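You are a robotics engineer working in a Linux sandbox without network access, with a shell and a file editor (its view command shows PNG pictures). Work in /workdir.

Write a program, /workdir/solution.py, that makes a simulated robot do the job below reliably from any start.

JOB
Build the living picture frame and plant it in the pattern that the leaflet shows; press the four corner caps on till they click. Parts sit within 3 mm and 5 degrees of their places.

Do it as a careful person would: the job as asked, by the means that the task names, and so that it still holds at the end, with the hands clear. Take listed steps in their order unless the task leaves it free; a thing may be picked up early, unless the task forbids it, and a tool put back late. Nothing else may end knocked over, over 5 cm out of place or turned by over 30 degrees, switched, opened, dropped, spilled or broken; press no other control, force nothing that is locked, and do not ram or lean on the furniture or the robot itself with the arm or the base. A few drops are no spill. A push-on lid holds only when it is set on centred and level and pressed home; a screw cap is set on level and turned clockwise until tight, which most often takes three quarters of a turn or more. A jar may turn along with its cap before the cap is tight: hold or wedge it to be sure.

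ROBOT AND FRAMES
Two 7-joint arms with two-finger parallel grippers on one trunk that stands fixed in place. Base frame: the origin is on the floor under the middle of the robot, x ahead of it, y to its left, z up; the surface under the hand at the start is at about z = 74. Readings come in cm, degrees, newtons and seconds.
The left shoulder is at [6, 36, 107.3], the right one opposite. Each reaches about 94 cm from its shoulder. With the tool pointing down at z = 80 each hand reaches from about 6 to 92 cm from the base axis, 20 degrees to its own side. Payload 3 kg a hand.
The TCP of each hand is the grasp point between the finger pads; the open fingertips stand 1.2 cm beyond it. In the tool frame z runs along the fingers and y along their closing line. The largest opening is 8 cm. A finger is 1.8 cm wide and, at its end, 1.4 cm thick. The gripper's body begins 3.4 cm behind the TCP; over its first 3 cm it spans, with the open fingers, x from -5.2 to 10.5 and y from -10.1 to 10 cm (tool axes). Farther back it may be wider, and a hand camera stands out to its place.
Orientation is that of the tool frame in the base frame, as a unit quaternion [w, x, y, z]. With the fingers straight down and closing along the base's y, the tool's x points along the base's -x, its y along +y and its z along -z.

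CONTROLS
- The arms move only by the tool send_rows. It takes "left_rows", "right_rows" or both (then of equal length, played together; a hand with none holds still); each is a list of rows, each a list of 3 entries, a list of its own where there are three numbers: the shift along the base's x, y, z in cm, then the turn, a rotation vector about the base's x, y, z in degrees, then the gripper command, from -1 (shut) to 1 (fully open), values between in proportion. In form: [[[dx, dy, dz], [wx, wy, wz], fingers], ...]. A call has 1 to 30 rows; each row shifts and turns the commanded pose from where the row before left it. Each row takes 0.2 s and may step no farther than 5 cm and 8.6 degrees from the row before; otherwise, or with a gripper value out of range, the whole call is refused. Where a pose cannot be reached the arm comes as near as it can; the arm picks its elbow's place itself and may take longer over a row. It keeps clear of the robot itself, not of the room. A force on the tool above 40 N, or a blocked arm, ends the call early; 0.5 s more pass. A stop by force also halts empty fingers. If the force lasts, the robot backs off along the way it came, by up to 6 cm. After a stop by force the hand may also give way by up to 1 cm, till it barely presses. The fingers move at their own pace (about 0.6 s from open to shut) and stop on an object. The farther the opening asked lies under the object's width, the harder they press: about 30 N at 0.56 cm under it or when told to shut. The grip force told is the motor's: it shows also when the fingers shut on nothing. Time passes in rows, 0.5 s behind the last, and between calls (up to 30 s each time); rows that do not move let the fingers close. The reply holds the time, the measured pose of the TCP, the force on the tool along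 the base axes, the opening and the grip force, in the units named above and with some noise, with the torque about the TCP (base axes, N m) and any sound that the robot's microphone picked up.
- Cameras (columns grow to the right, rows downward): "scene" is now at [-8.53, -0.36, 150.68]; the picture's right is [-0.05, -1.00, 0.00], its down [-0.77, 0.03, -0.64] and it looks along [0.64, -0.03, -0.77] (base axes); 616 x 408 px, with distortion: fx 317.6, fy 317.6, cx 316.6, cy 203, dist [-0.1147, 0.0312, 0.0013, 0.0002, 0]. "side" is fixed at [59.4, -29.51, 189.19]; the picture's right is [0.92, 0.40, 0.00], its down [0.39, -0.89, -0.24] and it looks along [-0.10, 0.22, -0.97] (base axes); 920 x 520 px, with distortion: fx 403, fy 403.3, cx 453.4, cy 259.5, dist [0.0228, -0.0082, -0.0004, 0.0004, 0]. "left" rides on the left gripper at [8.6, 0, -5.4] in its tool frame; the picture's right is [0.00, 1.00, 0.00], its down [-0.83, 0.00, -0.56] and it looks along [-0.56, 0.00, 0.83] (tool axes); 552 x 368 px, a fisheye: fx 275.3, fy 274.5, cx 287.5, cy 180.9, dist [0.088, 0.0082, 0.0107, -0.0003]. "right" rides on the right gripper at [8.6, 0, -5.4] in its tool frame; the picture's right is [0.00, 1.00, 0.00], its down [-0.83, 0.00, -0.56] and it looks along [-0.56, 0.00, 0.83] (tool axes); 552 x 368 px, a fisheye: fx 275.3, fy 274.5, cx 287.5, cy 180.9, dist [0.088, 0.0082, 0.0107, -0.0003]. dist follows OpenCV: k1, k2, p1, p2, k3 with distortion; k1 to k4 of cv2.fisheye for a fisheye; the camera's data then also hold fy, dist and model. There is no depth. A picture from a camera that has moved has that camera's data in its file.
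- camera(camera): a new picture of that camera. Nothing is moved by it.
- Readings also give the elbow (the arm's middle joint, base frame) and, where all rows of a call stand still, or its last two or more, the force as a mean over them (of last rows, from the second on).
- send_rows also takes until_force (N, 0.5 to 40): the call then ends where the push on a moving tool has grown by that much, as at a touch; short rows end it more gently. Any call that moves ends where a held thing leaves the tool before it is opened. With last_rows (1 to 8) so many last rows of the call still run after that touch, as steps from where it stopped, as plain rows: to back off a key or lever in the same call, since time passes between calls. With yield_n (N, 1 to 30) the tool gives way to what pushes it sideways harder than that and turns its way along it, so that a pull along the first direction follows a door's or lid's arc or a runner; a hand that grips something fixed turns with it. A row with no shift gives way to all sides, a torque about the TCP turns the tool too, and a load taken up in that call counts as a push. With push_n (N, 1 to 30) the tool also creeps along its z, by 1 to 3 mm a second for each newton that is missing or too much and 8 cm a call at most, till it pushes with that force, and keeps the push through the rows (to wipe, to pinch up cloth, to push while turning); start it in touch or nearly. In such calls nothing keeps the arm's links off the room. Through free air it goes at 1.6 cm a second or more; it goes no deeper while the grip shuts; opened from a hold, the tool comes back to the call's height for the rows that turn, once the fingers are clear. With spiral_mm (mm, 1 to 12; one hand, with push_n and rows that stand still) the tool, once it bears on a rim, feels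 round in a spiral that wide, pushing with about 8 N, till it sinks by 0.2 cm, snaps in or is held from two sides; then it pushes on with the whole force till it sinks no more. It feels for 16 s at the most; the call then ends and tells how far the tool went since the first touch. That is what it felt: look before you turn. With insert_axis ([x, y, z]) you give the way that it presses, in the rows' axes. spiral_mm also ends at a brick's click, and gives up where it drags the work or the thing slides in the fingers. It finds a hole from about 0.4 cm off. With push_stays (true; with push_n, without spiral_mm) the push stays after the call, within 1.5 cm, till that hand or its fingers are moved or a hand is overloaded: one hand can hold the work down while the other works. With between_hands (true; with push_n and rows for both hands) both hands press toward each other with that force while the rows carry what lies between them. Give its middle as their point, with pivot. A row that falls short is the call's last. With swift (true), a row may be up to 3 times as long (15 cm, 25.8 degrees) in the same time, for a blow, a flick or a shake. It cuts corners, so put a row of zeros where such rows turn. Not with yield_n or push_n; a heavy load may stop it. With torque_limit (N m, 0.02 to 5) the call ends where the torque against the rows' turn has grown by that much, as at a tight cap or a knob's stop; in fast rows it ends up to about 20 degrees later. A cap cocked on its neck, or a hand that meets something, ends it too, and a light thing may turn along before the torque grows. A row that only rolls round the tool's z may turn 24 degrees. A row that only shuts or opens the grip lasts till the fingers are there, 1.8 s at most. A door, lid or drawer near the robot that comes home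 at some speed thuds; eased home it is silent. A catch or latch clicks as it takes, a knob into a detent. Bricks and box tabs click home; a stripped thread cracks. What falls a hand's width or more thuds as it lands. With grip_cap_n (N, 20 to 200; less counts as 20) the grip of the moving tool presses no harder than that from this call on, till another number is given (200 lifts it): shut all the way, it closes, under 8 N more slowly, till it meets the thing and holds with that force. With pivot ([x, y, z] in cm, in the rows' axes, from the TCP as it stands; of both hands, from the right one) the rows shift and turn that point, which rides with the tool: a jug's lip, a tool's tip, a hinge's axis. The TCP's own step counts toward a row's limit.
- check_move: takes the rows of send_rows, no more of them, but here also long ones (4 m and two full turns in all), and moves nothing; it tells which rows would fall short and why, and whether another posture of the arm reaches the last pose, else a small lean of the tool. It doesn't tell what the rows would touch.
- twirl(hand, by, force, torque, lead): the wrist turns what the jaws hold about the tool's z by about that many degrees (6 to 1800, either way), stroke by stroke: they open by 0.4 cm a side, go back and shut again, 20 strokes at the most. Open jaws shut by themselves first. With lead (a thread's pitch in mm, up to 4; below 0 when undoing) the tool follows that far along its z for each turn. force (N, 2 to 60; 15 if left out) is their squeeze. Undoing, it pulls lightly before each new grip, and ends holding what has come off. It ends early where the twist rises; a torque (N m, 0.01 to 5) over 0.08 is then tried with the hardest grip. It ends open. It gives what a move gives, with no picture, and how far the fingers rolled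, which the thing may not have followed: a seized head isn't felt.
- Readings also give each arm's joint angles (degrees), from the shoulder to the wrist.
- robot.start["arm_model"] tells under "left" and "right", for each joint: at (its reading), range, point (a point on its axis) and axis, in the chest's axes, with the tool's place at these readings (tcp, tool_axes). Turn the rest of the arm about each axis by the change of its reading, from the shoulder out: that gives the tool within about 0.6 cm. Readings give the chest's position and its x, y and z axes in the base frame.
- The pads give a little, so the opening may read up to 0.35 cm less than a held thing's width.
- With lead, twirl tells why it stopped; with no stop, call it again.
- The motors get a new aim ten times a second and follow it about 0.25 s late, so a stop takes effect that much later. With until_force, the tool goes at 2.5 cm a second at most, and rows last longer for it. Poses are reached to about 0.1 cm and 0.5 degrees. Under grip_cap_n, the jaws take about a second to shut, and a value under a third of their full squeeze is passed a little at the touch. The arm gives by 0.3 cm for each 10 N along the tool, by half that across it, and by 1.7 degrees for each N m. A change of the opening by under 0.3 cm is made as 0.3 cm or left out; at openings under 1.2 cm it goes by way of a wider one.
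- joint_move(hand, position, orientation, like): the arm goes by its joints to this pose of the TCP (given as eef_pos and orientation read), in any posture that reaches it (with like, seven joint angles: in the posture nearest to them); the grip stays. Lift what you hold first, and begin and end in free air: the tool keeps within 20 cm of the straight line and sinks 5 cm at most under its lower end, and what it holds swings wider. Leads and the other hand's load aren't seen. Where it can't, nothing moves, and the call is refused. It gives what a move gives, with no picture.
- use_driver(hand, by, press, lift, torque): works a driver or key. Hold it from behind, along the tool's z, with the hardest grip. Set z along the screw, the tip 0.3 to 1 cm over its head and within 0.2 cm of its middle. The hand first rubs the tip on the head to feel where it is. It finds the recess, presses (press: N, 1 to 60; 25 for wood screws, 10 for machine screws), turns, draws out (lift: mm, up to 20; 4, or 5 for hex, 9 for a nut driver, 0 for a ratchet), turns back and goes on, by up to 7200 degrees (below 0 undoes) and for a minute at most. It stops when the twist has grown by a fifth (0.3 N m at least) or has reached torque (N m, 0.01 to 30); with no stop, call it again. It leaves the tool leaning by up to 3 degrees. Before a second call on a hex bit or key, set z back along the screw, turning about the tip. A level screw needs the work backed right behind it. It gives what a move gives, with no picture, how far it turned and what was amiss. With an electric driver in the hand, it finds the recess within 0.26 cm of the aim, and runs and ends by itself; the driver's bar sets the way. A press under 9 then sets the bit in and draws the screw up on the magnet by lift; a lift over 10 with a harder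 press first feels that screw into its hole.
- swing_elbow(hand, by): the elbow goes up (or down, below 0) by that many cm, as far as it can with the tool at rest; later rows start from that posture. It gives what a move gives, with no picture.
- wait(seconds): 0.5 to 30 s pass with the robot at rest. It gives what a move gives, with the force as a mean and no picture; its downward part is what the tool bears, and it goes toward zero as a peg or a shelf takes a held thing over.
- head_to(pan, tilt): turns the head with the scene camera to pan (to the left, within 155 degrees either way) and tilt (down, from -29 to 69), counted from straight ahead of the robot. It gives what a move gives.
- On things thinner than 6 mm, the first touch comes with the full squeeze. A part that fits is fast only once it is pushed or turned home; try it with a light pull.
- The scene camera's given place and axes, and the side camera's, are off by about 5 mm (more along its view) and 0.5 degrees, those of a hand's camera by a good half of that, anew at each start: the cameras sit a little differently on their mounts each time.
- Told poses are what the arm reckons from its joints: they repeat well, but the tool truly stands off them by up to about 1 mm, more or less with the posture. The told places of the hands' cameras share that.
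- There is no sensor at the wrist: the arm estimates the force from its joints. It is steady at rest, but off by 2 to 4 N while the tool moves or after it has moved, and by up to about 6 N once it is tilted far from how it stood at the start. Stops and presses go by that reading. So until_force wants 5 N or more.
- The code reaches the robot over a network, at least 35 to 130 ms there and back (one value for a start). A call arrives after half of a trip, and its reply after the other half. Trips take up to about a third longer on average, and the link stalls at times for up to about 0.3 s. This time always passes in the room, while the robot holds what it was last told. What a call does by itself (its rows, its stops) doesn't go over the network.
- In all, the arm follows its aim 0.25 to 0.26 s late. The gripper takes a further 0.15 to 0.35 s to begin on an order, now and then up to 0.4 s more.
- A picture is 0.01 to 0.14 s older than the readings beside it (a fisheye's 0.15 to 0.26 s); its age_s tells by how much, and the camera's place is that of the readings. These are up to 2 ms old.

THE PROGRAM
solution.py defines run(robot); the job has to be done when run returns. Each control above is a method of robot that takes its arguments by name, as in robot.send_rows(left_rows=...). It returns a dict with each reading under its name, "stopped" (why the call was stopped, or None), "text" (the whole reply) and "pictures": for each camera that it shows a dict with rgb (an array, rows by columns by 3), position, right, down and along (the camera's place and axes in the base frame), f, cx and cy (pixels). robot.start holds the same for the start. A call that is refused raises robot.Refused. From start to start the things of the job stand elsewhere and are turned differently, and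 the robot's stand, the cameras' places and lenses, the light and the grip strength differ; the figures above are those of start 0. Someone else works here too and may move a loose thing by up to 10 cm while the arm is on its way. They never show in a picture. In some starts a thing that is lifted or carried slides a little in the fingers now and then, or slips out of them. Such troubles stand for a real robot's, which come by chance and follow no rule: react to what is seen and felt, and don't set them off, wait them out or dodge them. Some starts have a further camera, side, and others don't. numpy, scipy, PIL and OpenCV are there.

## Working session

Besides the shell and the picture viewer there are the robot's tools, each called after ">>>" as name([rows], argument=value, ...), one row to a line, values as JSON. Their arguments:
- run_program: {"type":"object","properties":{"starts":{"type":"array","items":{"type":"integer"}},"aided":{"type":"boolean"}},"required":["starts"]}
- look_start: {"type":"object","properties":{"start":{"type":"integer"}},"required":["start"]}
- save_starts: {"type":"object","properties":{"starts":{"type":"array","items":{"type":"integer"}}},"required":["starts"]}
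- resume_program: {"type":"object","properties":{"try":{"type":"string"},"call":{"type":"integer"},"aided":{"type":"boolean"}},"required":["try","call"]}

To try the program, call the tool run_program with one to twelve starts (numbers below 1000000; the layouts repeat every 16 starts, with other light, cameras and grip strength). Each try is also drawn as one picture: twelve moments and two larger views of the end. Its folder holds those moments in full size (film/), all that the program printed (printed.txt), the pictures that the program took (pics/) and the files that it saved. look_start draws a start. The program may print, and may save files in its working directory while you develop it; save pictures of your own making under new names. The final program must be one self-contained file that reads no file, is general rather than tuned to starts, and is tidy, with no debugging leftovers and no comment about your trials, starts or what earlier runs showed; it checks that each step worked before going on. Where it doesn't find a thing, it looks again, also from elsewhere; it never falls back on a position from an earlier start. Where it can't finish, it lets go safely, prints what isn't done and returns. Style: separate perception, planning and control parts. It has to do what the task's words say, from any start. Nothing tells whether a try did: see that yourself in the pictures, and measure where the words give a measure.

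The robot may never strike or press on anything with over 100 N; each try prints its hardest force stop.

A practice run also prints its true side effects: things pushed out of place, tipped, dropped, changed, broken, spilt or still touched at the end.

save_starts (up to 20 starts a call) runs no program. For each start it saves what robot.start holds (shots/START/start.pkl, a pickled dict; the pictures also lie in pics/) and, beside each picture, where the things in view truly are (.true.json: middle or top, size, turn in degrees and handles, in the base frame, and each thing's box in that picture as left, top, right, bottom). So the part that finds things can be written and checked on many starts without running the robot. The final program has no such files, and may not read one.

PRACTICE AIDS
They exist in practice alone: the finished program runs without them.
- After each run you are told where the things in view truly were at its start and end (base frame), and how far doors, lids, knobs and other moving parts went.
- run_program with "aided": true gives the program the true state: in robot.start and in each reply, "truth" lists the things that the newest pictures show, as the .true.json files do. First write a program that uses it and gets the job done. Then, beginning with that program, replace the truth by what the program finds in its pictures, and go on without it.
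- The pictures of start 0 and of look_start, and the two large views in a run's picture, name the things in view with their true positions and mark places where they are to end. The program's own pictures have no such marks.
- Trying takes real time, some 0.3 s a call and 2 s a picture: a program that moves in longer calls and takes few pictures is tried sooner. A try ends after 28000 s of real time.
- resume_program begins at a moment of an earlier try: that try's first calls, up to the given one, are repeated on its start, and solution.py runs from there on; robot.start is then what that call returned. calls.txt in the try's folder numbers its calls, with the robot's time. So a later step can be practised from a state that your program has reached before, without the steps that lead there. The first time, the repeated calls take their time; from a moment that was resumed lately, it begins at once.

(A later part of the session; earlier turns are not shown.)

>>> run_program(starts=[352,355,357,359,361,362,366,367], aided=true)

```text
start 352: the program ran to its end; ended at 985 s after 665 calls; force stops 0; side effects: none; picture: runs/048_start352/film.png
truly, at the start (base frame, cm): long frame side middle [55.0, -24.0, 76.9], turned 0.0 degrees; short frame side middle [75.6, -44.7, 76.9], turned 178.0 degrees; long frame side middle [55.0, -29.5, 76.9], turned 0.0 degrees; short frame side middle [61.5, -40.2, 76.9], turned 0.0 degrees; long divider middle [41.5, -4.5, 76.8], turned -90.0 degrees; short divider middle [44.5, -36.0, 76.6], turned 0.0 degrees; short divider middle [44.5, -40.5, 76.6], turned 0.0 degrees; short divider middle [44.5, -45.0, 76.6], turned 0.0 degrees; purple echeveria plug middle [56.4, 15.6, 77.8], turned 93.0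 degrees; blue echeveria plug middle [41.2, 38.5, 77.8], turned 105.0 degrees; golden sedum plug middle [65.8, 14.0, 77.9], turned 136.0 degrees; houseleek plug middle [46.5, 17.4, 77.8], turned -90.0 degrees; houseleek plug middle [48.9, 36.6, 77.8], turned 134.0 degrees; golden sedum plug middle [46.5, 26.2, 77.9], turned -90.0 degrees; blue echeveria plug middle [67.9, 25.2, 77.8], turned -173.0 degrees; purple echeveria plug middle [70.2, 35.8, 77.8], turned 38.0 degrees
truly, at the end (base frame, cm): long frame side middle [50.6, -4.5, 78.1], turned 90.0 degrees; short frame side middle [57.0, -16.8, 78.1], turned 180.0 degrees; long frame side middle [63.5, -4.5, 78.1], turned 90.0 degrees; short frame side middle [57.0, 7.8, 78.1], turned 0.0 degrees; long divider middle [57.0, -4.5, 77.6], turned -90.0 degrees; short divider middle [57.1, -4.5, 77.8], turned 0.0 degrees; short divider middle [57.0, 1.2, 77.8], turned 0.0 degrees; short divider middle [57.1, -10.3, 77.8], turned 0.0 degrees; purple echeveria plug middle [54.2, -13.2, 79.0], turned 90.0 degrees; blue echeveria plug middle [54.1, -7.4, 79.0], turned 0.0 degrees; golden sedum plug middle [59.9, -7.3, 79.1], turned 0.0 degrees; houseleek plug middle [59.9, -13.2, 79.0], turned 179.0 degrees; houseleek plug middle [54.1, 4.2, 79.0], turned 90.0 degrees; golden sedum plug middle [54.2, -1.6, 79.1], turned -90.0 degrees; blue echeveria plug middle [60.0, -1.6, 79.0], turned 90.0 degrees; purple echeveria plug middle [59.9, 4.2, 79.0], turned 0.0 degrees
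The frame is built and planted.

start 355: the program ran to its end; ended at 1540 s after 796 calls; force stops 0; side effects: none; picture: runs/048_start355/film.png
truly, at the start (base frame, cm): long frame side middle [53.7, -17.2, 76.9], turned 6.0 degrees; short frame side middle [64.4, -32.0, 76.9], turned 171.0 degrees; long frame side middle [55.0, -24.5, 76.9], turned 0.0 degrees; short frame side middle [76.5, -47.4, 75.0], turned -178.0 degrees; long divider middle [41.5, 0.5, 76.8], turned -90.0 degrees; short divider middle [44.5, -31.0, 76.6], turned 0.0 degrees; short divider middle [44.5, -35.5, 76.6], turned 0.0 degrees; short divider middle [44.5, -40.0, 76.6], turned 0.0 degrees; purple echeveria plug middle [68.6, 43.0, 77.8], turned 173.0 degrees; blue echeveria plug middle [48.9, 42.6, 77.8], turned -99.0 degrees; golden sedum plug middle [62.1, 30.7, 77.9], turned 57.0 degrees; houseleek plug middle [39.5, 41.8, 77.8], turned 44.0 degrees; houseleek plug middle [72.8, 30.7, 77.8], turned 152.0 degrees; golden sedum plug middle [46.5, 31.2, 77.9], turned -90.0 degrees; blue echeveria plug middle [65.9, 19.2, 77.8], turned -156.0 degrees; purple echeveria plug middle [58.7, 47.8, 77.4], turned -109.0 degrees
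truly, at the end (base frame, cm): long frame side middle [50.4, 0.6, 78.1], turned 90.0 degrees; short frame side middle [56.9, 13.0, 78.1], turned -180.0 degrees; long frame side middle [63.3, 0.7, 78.1], turned 90.0 degrees; short frame side middle [67.0, -45.3, 75.7], turned 176.0 degrees; long divider middle [41.5, 0.5, 76.8], turned -90.0 degrees; short divider middle [44.5, -31.0, 76.6], turned 0.0 degrees; short divider middle [44.5, -35.5, 76.6], turned 0.0 degrees; short divider middle [44.5, -40.0, 76.6], turned 0.0 degrees; purple echeveria plug middle [68.6, 43.0, 77.8], turned 173.0 degrees; blue echeveria plug middle [48.9, 42.6, 77.8], turned -99.0 degrees; golden sedum plug middle [62.1, 30.7, 77.9], turned 57.0 degrees; houseleek plug middle [39.5, 41.8, 77.8], turned 44.0 degrees; houseleek plug middle [72.8, 30.7, 77.8], turned 152.0 degrees; golden sedum plug middle [46.5, 31.2, 77.9], turned -90.0 degrees; blue echeveria plug middle [65.9, 19.2, 77.8], turned -156.0 degrees; purple echeveria plug middle [58.7, 47.8, 77.4], turned -109.0 degrees
Stopped, because no way was found to put in the short side at x 0.0, y -12.3 of the board. Not in place: short

start 357: the program ran to its end; ended at 1356 s after 906 calls; force stops 0; side effects: none; picture: runs/048_start357/film.png
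truly, at the start (base frame, cm): long frame side middle [60.0, -14.0, 76.9], turned 0.0 degrees; short frame side middle [66.5, -25.0, 76.9], turned 0.0 degrees; long frame side middle [60.0, -19.5, 76.9], turned 0.0 degrees; short frame side middle [66.5, -30.2, 76.9], turned 0.0 degrees; long divider middle [46.5, 5.5, 76.8], turned -90.0 degrees; short divider middle [49.5, -26.0, 76.6], turned 0.0 degrees; short divider middle [49.5, -30.5, 76.6], turned 0.0 degrees; short divider middle [49.5, -35.0, 76.6], turned 0.0 degrees; purple echeveria plug middle [68.8, 26.7, 77.8], turned -98.0 degrees; blue echeveria plug middle [45.4, 51.9, 77.5], turned 142.0 degrees; golden sedum plug middle [57.1, 52.6, 77.5], turned -57.0 degrees; houseleek plug middle [61.7, 29.1, 77.8], turned 3.0 degrees; houseleek plug middle [79.5, 35.7, 77.8], turned 67.0 degrees; golden sedum plug middle [67.1, 43.7, 77.9], turned 17.0 degrees; blue echeveria plug middle [69.8, 52.2, 77.5], turned -110.0 degrees; purple echeveria plug middle [64.2, 36.2, 77.8], turned -3.0 degrees
truly, at the end (base frame, cm): long frame side middle [55.7, 5.4, 78.1], turned 90.0 degrees; short frame side middle [62.2, 17.7, 78.1], turned 0.0 degrees; long frame side middle [68.6, 5.4, 78.1], turned 90.0 degrees; short frame side middle [62.2, -6.8, 78.1], turned 0.0 degrees; long divider middle [62.2, 5.4, 77.6], turned -90.0 degrees; short divider middle [62.3, -0.3, 77.8], turned 0.0 degrees; short divider middle [62.2, 5.4, 77.8], turned 1.0 degrees; short divider middle [62.2, 11.2, 77.8], turned 0.0 degrees; purple echeveria plug middle [65.1, 14.1, 79.0], turned -90.0 degrees; blue echeveria plug middle [65.1, 8.4, 79.0], turned 0.0 degrees; golden sedum plug middle [59.4, 8.3, 79.1], turned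 -180.0 degrees; houseleek plug middle [59.2, 14.1, 79.0], turned 90.0 degrees; houseleek plug middle [65.0, -3.3, 79.0], turned 1.0 degrees; golden sedum plug middle [65.1, 2.5, 79.1], turned -90.0 degrees; blue echeveria plug middle [59.3, 2.5, 79.0], turned -180.0 degrees; purple echeveria plug middle [59.3, -3.2, 79.0], turned -90.0 degrees
The frame is built and planted.

start 359: the program ran to its end; ended at 1207 s after 787 calls; force stops 0; side effects: none; picture: runs/048_start359/film.png
truly, at the start (base frame, cm): long frame side middle [65.0, -29.0, 76.9], turned 0.0 degrees; short frame side middle [71.5, -40.0, 76.9], turned 0.0 degrees; long frame side middle [65.0, -34.5, 76.9], turned 0.0 degrees; short frame side middle [71.5, -45.2, 76.9], turned 0.0 degrees; long divider middle [51.5, -9.5, 76.8], turned -90.0 degrees; short divider middle [54.5, -41.0, 76.6], turned 0.0 degrees; short divider middle [54.5, -45.5, 76.6], turned 0.0 degrees; short divider middle [54.5, -50.0, 76.6], turned 0.0 degrees; purple echeveria plug middle [78.0, 34.0, 77.8], turned -4.0 degrees; blue echeveria plug middle [50.4, 31.7, 77.8], turned -173.0 degrees; golden sedum plug middle [82.1, 24.8, 77.9], turned 81.0 degrees; houseleek plug middle [67.5, 10.3, 77.8], turned 102.0 degrees; houseleek plug middle [69.9, 29.9, 77.8], turned -5.0 degrees; golden sedum plug middle [56.5, 21.2, 77.9], turned -90.0 degrees; blue echeveria plug middle [59.1, 33.2, 77.8], turned -142.0 degrees; purple echeveria plug middle [75.8, 11.2, 77.8], turned 47.0 degrees
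truly, at the end (base frame, cm): long frame side middle [60.5, -9.5, 78.1], turned 90.0 degrees; short frame side middle [67.1, 2.8, 78.1], turned 0.0 degrees; long frame side middle [73.4, -9.6, 78.1], turned 90.0 degrees; short frame side middle [66.9, -21.8, 78.1], turned 0.0 degrees; long divider middle [67.0, -9.5, 77.6], turned -90.0 degrees; short divider middle [67.0, -9.5, 77.8], turned 0.0 degrees; short divider middle [67.0, -3.7, 77.8], turned 0.0 degrees; short divider middle [67.0, -15.3, 77.8], turned 0.0 degrees; purple echeveria plug middle [69.9, -0.9, 79.0], turned 0.0 degrees; blue echeveria plug middle [64.1, -12.3, 79.0], turned 90.0 degrees; golden sedum plug middle [64.2, -6.7, 79.1], turned 0.0 degrees; houseleek plug middle [69.9, -18.3, 79.0], turned 90.0 degrees; houseleek plug middle [64.2, -0.7, 79.0], turned -1.0 degrees; golden sedum plug middle [69.9, -12.4, 79.1], turned 180.0 degrees; blue echeveria plug middle [69.9, -6.7, 79.0], turned -180.0 degrees; purple echeveria plug middle [64.1, -18.2, 79.0], turned 0.0 degrees
The frame is built and planted.

start 361: the program ran to its end; ended at 1123 s after 729 calls; force stops 0; side effects: none; picture: runs/048_start361/film.png
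truly, at the start (base frame, cm): long frame side middle [70.0, -19.0, 76.9], turned 0.0 degrees; short frame side middle [76.5, -30.0, 76.9], turned 0.0 degrees; long frame side middle [70.0, -24.5, 76.9], turned 0.0 degrees; short frame side middle [81.6, -45.3, 76.8], turned -120.0 degrees; long divider middle [56.5, 0.5, 76.8], turned -90.0 degrees; short divider middle [59.5, -31.0, 76.6], turned 0.0 degrees; short divider middle [59.5, -35.5, 76.6], turned 0.0 degrees; short divider middle [59.5, -40.0, 76.6], turned 0.0 degrees; purple echeveria plug middle [76.1, 21.4, 77.8], turned -153.0 degrees; blue echeveria plug middle [61.8, 44.2, 77.8], turned -93.0 degrees; golden sedum plug middle [83.3, 32.5, 77.9], turned -89.0 degrees; houseleek plug middle [61.5, 22.4, 77.8], turned -90.0 degrees; houseleek plug middle [53.6, 41.7, 77.8], turned -4.0 degrees; golden sedum plug middle [73.2, 37.8, 77.9], turned -37.0 degrees; blue echeveria plug middle [90.1, 40.5, 77.8], turned -153.0 degrees; purple echeveria plug middle [73.8, 47.7, 77.3], turned 83.0 degrees
truly, at the end (base frame, cm): long frame side middle [66.0, 0.3, 78.1], turned 90.0 degrees; short frame side middle [72.4, 12.6, 78.1], turned 0.0 degrees; long frame side middle [78.9, 0.3, 78.1], turned 90.0 degrees; short frame side middle [72.4, -11.9, 78.1], turned -180.0 degrees; long divider middle [72.4, 0.4, 77.6], turned -90.0 degrees; short divider middle [72.4, 0.4, 77.8], turned 0.0 degrees; short divider middle [72.5, -5.4, 77.8], turned 0.0 degrees; short divider middle [72.5, 6.2, 77.8], turned 0.0 degrees; purple echeveria plug middle [75.3, 9.1, 79.0], turned -90.0 degrees; blue echeveria plug middle [75.3, 3.3, 79.0], turned -179.0 degrees; golden sedum plug middle [75.4, -2.7, 79.1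], turned -180.0 degrees; houseleek plug middle [75.3, -8.3, 79.0], turned 0.0 degrees; houseleek plug middle [69.6, 9.0, 79.0], turned 0.0 degrees; golden sedum plug middle [69.6, 3.2, 79.1], turned -89.0 degrees; blue echeveria plug middle [69.5, -2.6, 79.0], turned -180.0 degrees; purple echeveria plug middle [69.5, -8.4, 79.0], turned 90.0 degrees
The frame is built and planted.

start 362: the program ran to its end; ended at 1115 s after 724 calls; force stops 0; side effects: none; picture: runs/048_start362/film.png
truly, at the start (base frame, cm): long frame side middle [50.0, -29.0, 76.9], turned 0.0 degrees; short frame side middle [56.5, -40.0, 76.9], turned 0.0 degrees; long frame side middle [50.0, -34.5, 76.9], turned 0.0 degrees; short frame side middle [67.9, -45.7, 76.9], turned -96.0 degrees; long divider middle [36.5, -9.5, 76.8], turned -90.0 degrees; short divider middle [39.5, -41.0, 76.6], turned 0.0 degrees; short divider middle [39.5, -45.5, 76.6], turned 0.0 degrees; short divider middle [39.5, -50.0, 76.6], turned 0.0 degrees; purple echeveria plug middle [34.2, 31.8, 77.8], turned 128.0 degrees; blue echeveria plug middle [41.5, 30.0, 77.8], turned -90.0 degrees; golden sedum plug middle [57.0, 19.8, 77.9], turned 85.0 degrees; houseleek plug middle [57.6, 12.2, 77.8], turned -162.0 degrees; houseleek plug middle [69.6, 30.9, 77.8], turned -97.0 degrees; golden sedum plug middle [52.7, 29.0, 77.9], turned -2.0 degrees; blue echeveria plug middle [70.5, 20.3, 77.8], turned 60.0 degrees; purple echeveria plug middle [63.4, 35.0, 77.8], turned -93.0 degrees
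truly, at the end (base frame, cm): long frame side middle [45.7, -9.4, 78.1], turned 90.0 degrees; short frame side middle [52.1, 2.8, 78.1], turned 0.0 degrees; long frame side middle [58.5, -9.5, 78.1], turned 90.0 degrees; short frame side middle [52.1, -21.7, 78.1], turned -180.0 degrees; long divider middle [52.1, -9.5, 77.6], turned -90.0 degrees; short divider middle [52.2, -15.3, 77.8], turned 1.0 degrees; short divider middle [52.1, -3.6, 77.8], turned 0.0 degrees; short divider middle [52.1, -9.5, 77.8], turned 0.0 degrees; purple echeveria plug middle [49.3, -18.1, 79.0], turned -90.0 degrees; blue echeveria plug middle [49.3, -12.3, 79.0], turned -180.0 degrees; golden sedum plug middle [49.2, -6.6, 79.1], turned -1.0 degrees; houseleek plug middle [49.2, -0.8, 79.0], turned -90.0 degrees; houseleek plug middle [55.0, -18.2, 79.0], turned -179.0 degrees; golden sedum plug middle [55.0, -12.4, 79.1], turned -90.0 degrees; blue echeveria plug middle [55.0, -6.6, 79.0], turned 0.0 degrees; purple echeveria plug middle [55.0, -0.8, 79.0], turned -90.0 degrees
The frame is built and planted.

start 366: the program ran to its end; ended at 1385 s after 861 calls; force stops 0; side effects: none; picture: runs/048_start366/film.png
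truly, at the start (base frame, cm): long frame side middle [65.0, -19.0, 76.9], turned 0.0 degrees; short frame side middle [65.5, -47.8, 75.0], turned -171.0 degrees; long frame side middle [65.0, -24.5, 76.9], turned 0.0 degrees; short frame side middle [68.2, -34.5, 76.9], turned -90.0 degrees; long divider middle [51.5, 0.5, 76.8], turned -90.0 degrees; short divider middle [54.5, -31.0, 76.6], turned 0.0 degrees; short divider middle [54.5, -35.5, 76.6], turned 0.0 degrees; short divider middle [54.5, -40.0, 76.6], turned 0.0 degrees; purple echeveria plug middle [67.6, 27.5, 77.8], turned 139.0 degrees; blue echeveria plug middle [75.8, 29.7, 77.8], turned -154.0 degrees; golden sedum plug middle [73.9, 19.4, 77.9], turned 120.0 degrees; houseleek plug middle [73.5, 40.5, 77.8], turned 166.0 degrees; houseleek plug middle [85.0, 27.1, 77.8], turned 126.0 degrees; golden sedum plug middle [49.9, 47.0, 77.6], turned -117.0 degrees; blue echeveria plug middle [83.6, 35.3, 77.8], turned 28.0 degrees; purple echeveria plug middle [80.9, 46.5, 77.6], turned 137.0 degrees
truly, at the end (base frame, cm): long frame side middle [60.7, 0.5, 78.1], turned 90.0 degrees; short frame side middle [67.2, -11.7, 78.1], turned -180.0 degrees; long frame side middle [73.6, 0.5, 78.1], turned 90.0 degrees; short frame side middle [67.2, 12.8, 78.1], turned -180.0 degrees; long divider middle [67.2, 0.5, 77.6], turned -90.0 degrees; short divider middle [67.2, -5.3, 77.8], turned 1.0 degrees; short divider middle [67.2, 0.5, 77.8], turned 0.0 degrees; short divider middle [67.1, 6.3, 77.8], turned 0.0 degrees; purple echeveria plug middle [70.1, 9.3, 79.0], turned -180.0 degrees; blue echeveria plug middle [70.1, 3.4, 79.0], turned 91.0 degrees; golden sedum plug middle [70.1, -2.4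, 79.1], turned 90.0 degrees; houseleek plug middle [70.2, -8.1, 79.0], turned 90.0 degrees; houseleek plug middle [64.3, 9.2, 79.0], turned -180.0 degrees; golden sedum plug middle [64.3, 3.4, 79.1], turned -179.0 degrees; blue echeveria plug middle [64.4, -2.3, 79.0], turned -89.0 degrees; purple echeveria plug middle [64.4, -8.2, 79.0], turned 90.0 degrees
The frame is built and planted.

start 367: the program ran to its end; ended at 1324 s after 840 calls; force stops 0; side effects: none; picture: runs/048_start367/film.png
truly, at the start (base frame, cm): long frame side middle [70.0, -29.0, 76.9], turned 0.0 degrees; short frame side middle [88.7, -40.5, 76.9], turned 8.0 degrees; long frame side middle [70.0, -34.5, 76.9], turned 0.0 degrees; short frame side middle [88.3, -54.1, 76.9], turned -94.0 degrees; long divider middle [56.5, -9.5, 76.8], turned -90.0 degrees; short divider middle [59.5, -41.0, 76.6], turned 0.0 degrees; short divider middle [59.5, -45.5, 76.6], turned 0.0 degrees; short divider middle [59.5, -50.0, 76.6], turned 0.0 degrees; purple echeveria plug middle [87.0, 34.6, 77.8], turned -47.0 degrees; blue echeveria plug middle [53.3, 36.9, 77.5], turned 106.0 degrees; golden sedum plug middle [84.4, 20.8, 77.9], turned 0.0 degrees; houseleek plug middle [61.5, 12.4, 77.8], turned -90.0 degrees; houseleek plug middle [70.5, 34.0, 77.8], turned -136.0 degrees; golden sedum plug middle [81.5, 13.0, 77.9], turned 159.0 degrees; blue echeveria plug middle [72.8, 25.6, 77.8], turned 106.0 degrees; purple echeveria plug middle [83.1, 27.5, 77.8], turned 5.0 degrees
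truly, at the end (base frame, cm): long frame side middle [65.6, -9.6, 78.1], turned 90.0 degrees; short frame side middle [72.0, 2.7, 78.1], turned 0.0 degrees; long frame side middle [78.5, -9.6, 78.1], turned 90.0 degrees; short frame side middle [72.1, -21.9, 78.1], turned 0.0 degrees; long divider middle [72.1, -9.6, 77.6], turned -90.0 degrees; short divider middle [72.2, -15.4, 77.8], turned 0.0 degrees; short divider middle [72.1, -3.9, 77.8], turned 0.0 degrees; short divider middle [72.1, -9.6, 77.8], turned 0.0 degrees; purple echeveria plug middle [69.2, -18.2, 79.0], turned -90.0 degrees; blue echeveria plug middle [69.3, -12.5, 79.0], turned -180.0 degrees; golden sedum plug middle [69.2, -6.8, 79.1], turned -90.0 degrees; houseleek plug middle [75.0, -18.3, 79.0], turned -1.0 degrees; houseleek plug middle [69.3, -0.9, 79.0], turned -90.0 degrees; golden sedum plug middle [75.0, -12.5, 79.1], turned -180.0 degrees; blue echeveria plug middle [75.0, -6.7, 79.0], turned 90.0 degrees; purple echeveria plug middle [75.1, -0.9, 79.0], turned 91.0 degrees
The frame is built and planted.
```

```bash
cd /workdir; python3 dev/judge.py 048 2>&1 | tail -12; python3 dev/anom.py 048 2>&1 | cut -c1-1500; cat dev/tr.sh; wc -l runs/048_start355/printed.txt; ls runs/048_start355
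```

```text
048_start352 984s long frame 0.06 0.0 0 0|short frame 0.11 0.0 0 0|long div 0.04 0.0 0 0|short div 0.10 0.0 0 1|plug 0.11 0.1 1 0
048_start355 not done
048_start357 1356s long frame 0.09 0.0 0 0|short frame 0.07 0.0 0 0|long div 0.04 0.0 0 0|short div 0.12 0.0 1 0|plug 0.12 0.1 1 0
048_start359 1207s long frame 0.09 0.0 0 0|short frame 0.11 0.0 0 0|long div 0.02 0.0 0 0|short div 0.06 0.0 0 0|plug 0.15 0.1 1 0
048_start361 1123s long frame 0.08 0.0 0 0|short frame 0.07 0.0 0 0|long div 0.06 0.0 0 0|short div 0.08 0.0 0 1|plug 0.17 0.1 1 0
048_start362 1115s long frame 0.06 0.0 0 0|short frame 0.06 0.0 0 0|long div 0.05 0.0 0 0|short div 0.10 0.0 1 0|plug 0.11 0.1 1 0
048_start366 1385s long frame 0.08 0.0 0 0|short frame 0.08 0.0 0 0|long div 0.04 0.0 0 0|short div 0.07 0.0 1 0|plug 0.14 0.1 1 0
048_start367 1324s long frame 0.09 0.0 0 0|short frame 0.11 0.0 0 0|long div 0.02 0.0 0 0|short div 0.10 0.0 0 0|plug 0.16 0.1 1 0
56 plugs mean [ 0.03 -0.01] sd [0.06 0.06] largest [0.12 0.12 0.13 0.14 0.15 0.16 0.16 0.17]
48_start352 | 483/p76 M: fingers did not close on plug.
48_start355 | 180/p37 M: short side slipped out of fingers.; 195/p41 PLAN 7.9s None; 221/p49 PLAN 8.0s None; 248/p57 PLAN 8.1s None; 277/p65 PLAN 8.0s None; 303/p73 PLAN 8.7s None; 332/p81 PLAN 8.4s None; 359/p89 PLAN 8.5s None; 388/p97 PLAN 8.0s None; 415/p105 PLAN 8.1s None; 443/p113 PLAN 8.2s None; 470/p121 PLAN 8.7s None; 498/p129 PLAN 8.0s None; 525/p137 PLAN 8.0s None; 553/p145 PLAN 8.1s None; 581/p153 PLAN 8.5s None; 607/p161 PLAN 8.2s None; 633/p169 PLAN 7.9s None; 659/p177 PLAN 7.8s None; 686/p185 PLAN 8.1s None; 716/p193 PLAN 8.2s None; 742/p201 PLAN 7.7s None; 768/p209 PLAN 7.7s None; 794/p217 PLAN 8.1s None
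48_start357 | 235/p44 track False 0.01; 235/p44 M: cap is no longer where it was.; 454/p72 M: plug slipped out of fingers.; 519/p84 M: blue plug at x 2.9, y 2.9 may hang askew and ha; 542/p89 examine False; 622/p103 M: green plug at x 2.9, y -8.7 may hang askew and ; 725/p121 M: gold plug at x -2.9, y 2.9 may hang askew and h; 748/p126 examine False; 797/p134 M: blue plug at x -2.9, y -2.9 may hang askew and ; 822/p139 examine False; 826/p140 track False 0.33; 826/p140 M: plug is no longer where it was.; 844/p144 examine False
48_start359 | 466/p74 M: blue plug at x 2.9, y 2.9 may hang askew and ha; 492/p79 examine False; 684/p113 M: purple plug at x -2.9, y -8.7 may hang askew an; 708/p118 examine False; 723/p121 held [-0.0, -0.3, 0.2] 0.89; 729/p122 M: purple plug at x -2.9, y -8.7 may hang askew an; 754/p127 examine False
48_start361 | 260/p46 M: cap lies otherwise than planned for.; 275/p48 board [0.24, -0.15, 0.11]; 281/p48 spiral; 373/p61 track [-0.4, 0.1, 0.0]; 400/p65 track [-0.4, 0.1, 0.0]; 425/p68 examine False; 433/p70 track [-0.4, 0.2, 0.0]; 671/p111 M: purple plug at x -2.9, y -8.7 may hang askew an; 696/p116 examine False
48_start362 | 638/p105 examine False; 641/p106 examine False; 644/p107 examine False; 644/p107 M: purple plug at x -2.9, y -8.7 does not sit in i; 692/p118 examine False
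48_start366 | 204/p39 unwind; 678/p107 M: gold plug at x -2.9, y 2.9 may hang askew and h; 705/p112 examine False; 711/p113 track False 0.53; 711/p113 M: plug is no longer where it was.; 725/p117 examine False; 803/p130 M: purple plug at x -2.9, y -8.7 may hang askew an; 828/p135 examine False
48_start367 | 219/p43 board [0.2, -0.24, 0.08]; 322/p51 held [0.0, 1.7, -0.2] 0.84; 346/p54 M: short divider slipped out of fingers.; 405/p64 held [0.0, 0.8, -0.2] 0.90; 618/p99 M: gold plug at x -2.9, y 2.9 may hang askew and h; 641/p104 examine False; 688/p112 M: blue plug at x -2.9, y -2.9 may hang askew and ; 694/p113 held [-0.0, -0.0, 4.6] 0.85; 807/p134 examine False
#!/bin/bash
# usage: tr.sh run from_call to_call [width]
awk -v a=$2 -v b=$3 '{n=substr($1,2)+0; if(n>=a&&n<=b) print}' /workdir/runs/$1/trace.txt | sed -e 's/of the board//; s/the commanded pose.*//; s/  */ /g; s/-0\. /0 /g; s/0\. /0 /g; s/ p\([0-9]*\) [0-9]*s\]/ p\1]/' | cut -c1-${4:-150}
1 runs/048_start355/printed.txt
calls.txt
film
film.png
log.pkl
pics
printed.txt
snaps.pkl
solution.py
trace.txt
```

View /workdir/runs/048_start355/film.png

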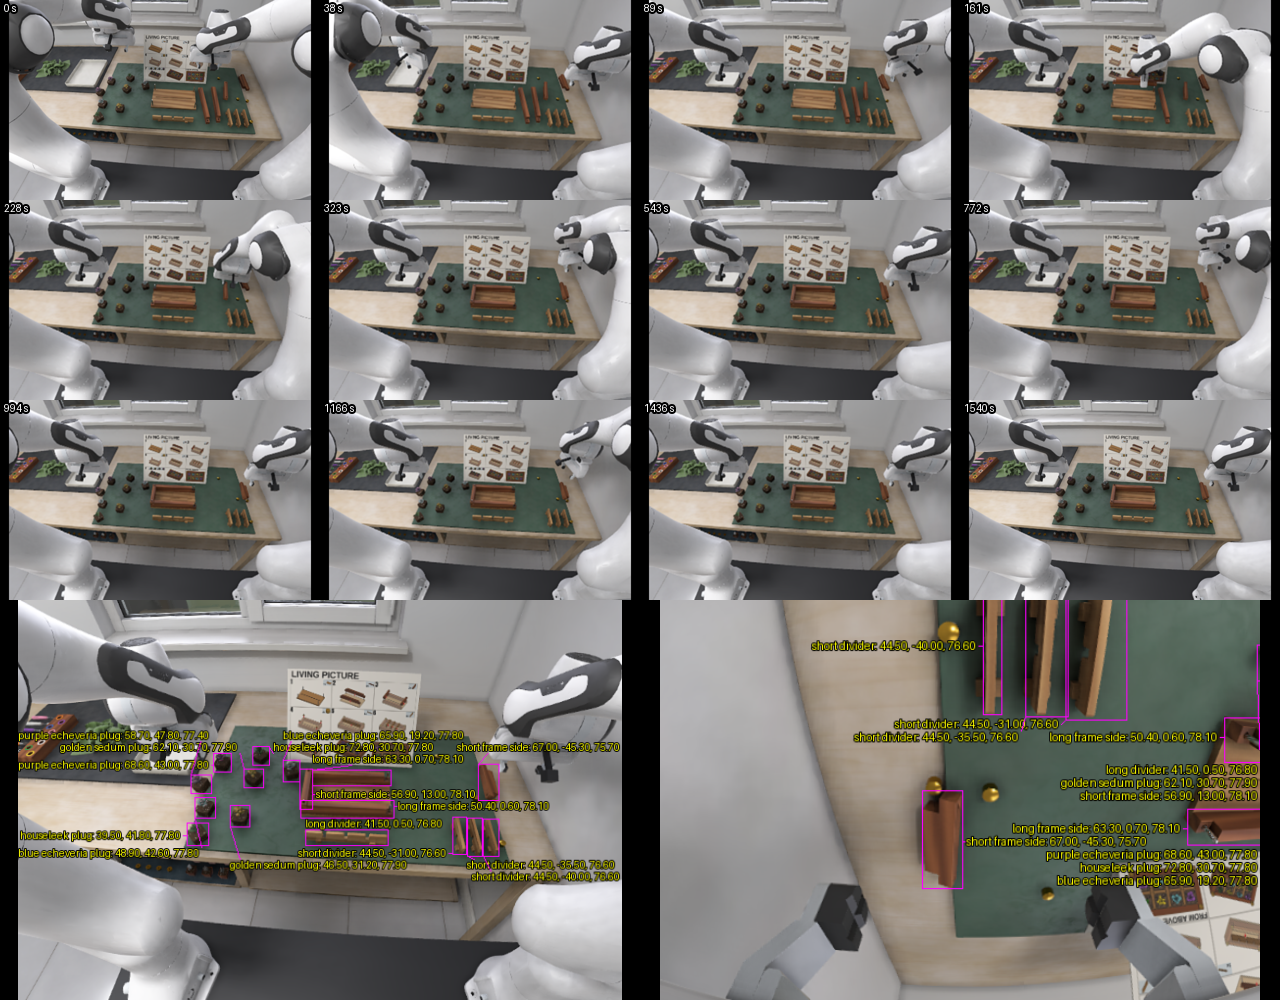

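```bash
cd /workdir; dev/tr.sh 048_start355 125 225 220
```

```text
[126 p29] lined [-0.01 0.03] [0 0.07 0.25]
[127 p29] rise 4.08 [-0.04 0 ] F [ 0.5 2.4 -0.4]
[129 p30] held [ 0.01 0 -0.01 -0.04 -0.16 -0.05] sup 0.85
[131 p30] rise 0.02 [-0.21 -0.02] F [0.6 0.6 1.5]
[137 p31] board [-0.11 0.01 -0.07] 0.91 [0.04 0.03 0.03]
[137 p31] examine True 1 [-0.06 0 0 ] [0.06 0.11]
[137 p31] PLAN 0.8s short side [64.4, -31.9, 76.9] t0 -> short side at x 0.0, y 12.3 r c0.1 o4.2 k0 g[0.0, -0.0, 0.9] yaw -9>0 tilt 0>0
[141 p32] track True [ 0 0.01 -0.01 0 0.06 -0.02] sup 0.99
[146 p32] hold 1.96
[149 p32] elbow right 29.9 14.7
[152 p33] held [ 0.01 0.01 -0.03 0.02 -0.09 0.06] sup 0.92
[155 p34] held [ 0 0 -0.01 0 -0.03 -0.02] sup 0.95
[155 p34] board [-0.03 -0.01 0.04] 0.97 [-0.07 0.04 -0.05]
[159 p34] lined [0.02 0.05] [-0.05 0.36 0.21]
[160 p34] rise 2.33 [0.02 0.01] F [-1.1 0.2 0.1]
[162 p35] held [ 0 0 0 0 -0.12 -0.09] sup 0.96
[164 p35] rise 0.09 [0.06 0.18] F [-1. -2.2 1.5]
[170 p36] board [0.04 0.03 0.07] 0.96 [-0.1 0.02 -0.01]
[170 p36] examine True 1 [ 0.03 0.08 0 ] [0.09 0.21]
[170 p36] PLAN 4.0s short side [76.5, -47.3, 75.0] t90 -> short side at x 0.0, y -12.3 r c13.6 o6.2 k0 g[-4.2, 1.3, 0.0] yaw 2>180 tilt 0>45 l c0.0 o4.2 k0 g[3.5, -0.0, 0.9] yaw -178>0 tilt 90>0
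[173 p37] track True [-0.05 0 0.03 -0.01 0.06 -0.01] sup 0.99
[178 p37] hold 3.92
[180 p37] !! [] stopped in row 8 (right hand): the held thing left the tool; 
[180 p37] Mishap: the short side slipped out of the fingers.
[195 p41] search 1.5s dropped [] new ['short side [67.0, -45.3, 75.7] t74'] missing [] MB 279
[195 p41] PLAN 7.9s None
[208 p45] search 1.8s dropped [] new ['short side [67.0, -45.3, 75.7] t74'] missing [] MB 279
[221 p49] board [ 0 0 0.] 0.93 [-0.06 0.06 0.06]
[221 p49] among 5.9s [-0.01 0.12 -0.16]
[221 p49] examine True 4 [-0.04 0.02 -0.01] [0.04 0.2 ]
[221 p49] examine True 4 [ 0.01 -0.04 0 ] [0.04 0.16]
[221 p49] examine True 4 [ 0.02 -0.01 0.01] [0.03 0.16]
[221 p49] search 1.5s dropped [] new [] missing [] MB 279
[221 p49] PLAN 8.0s None
```

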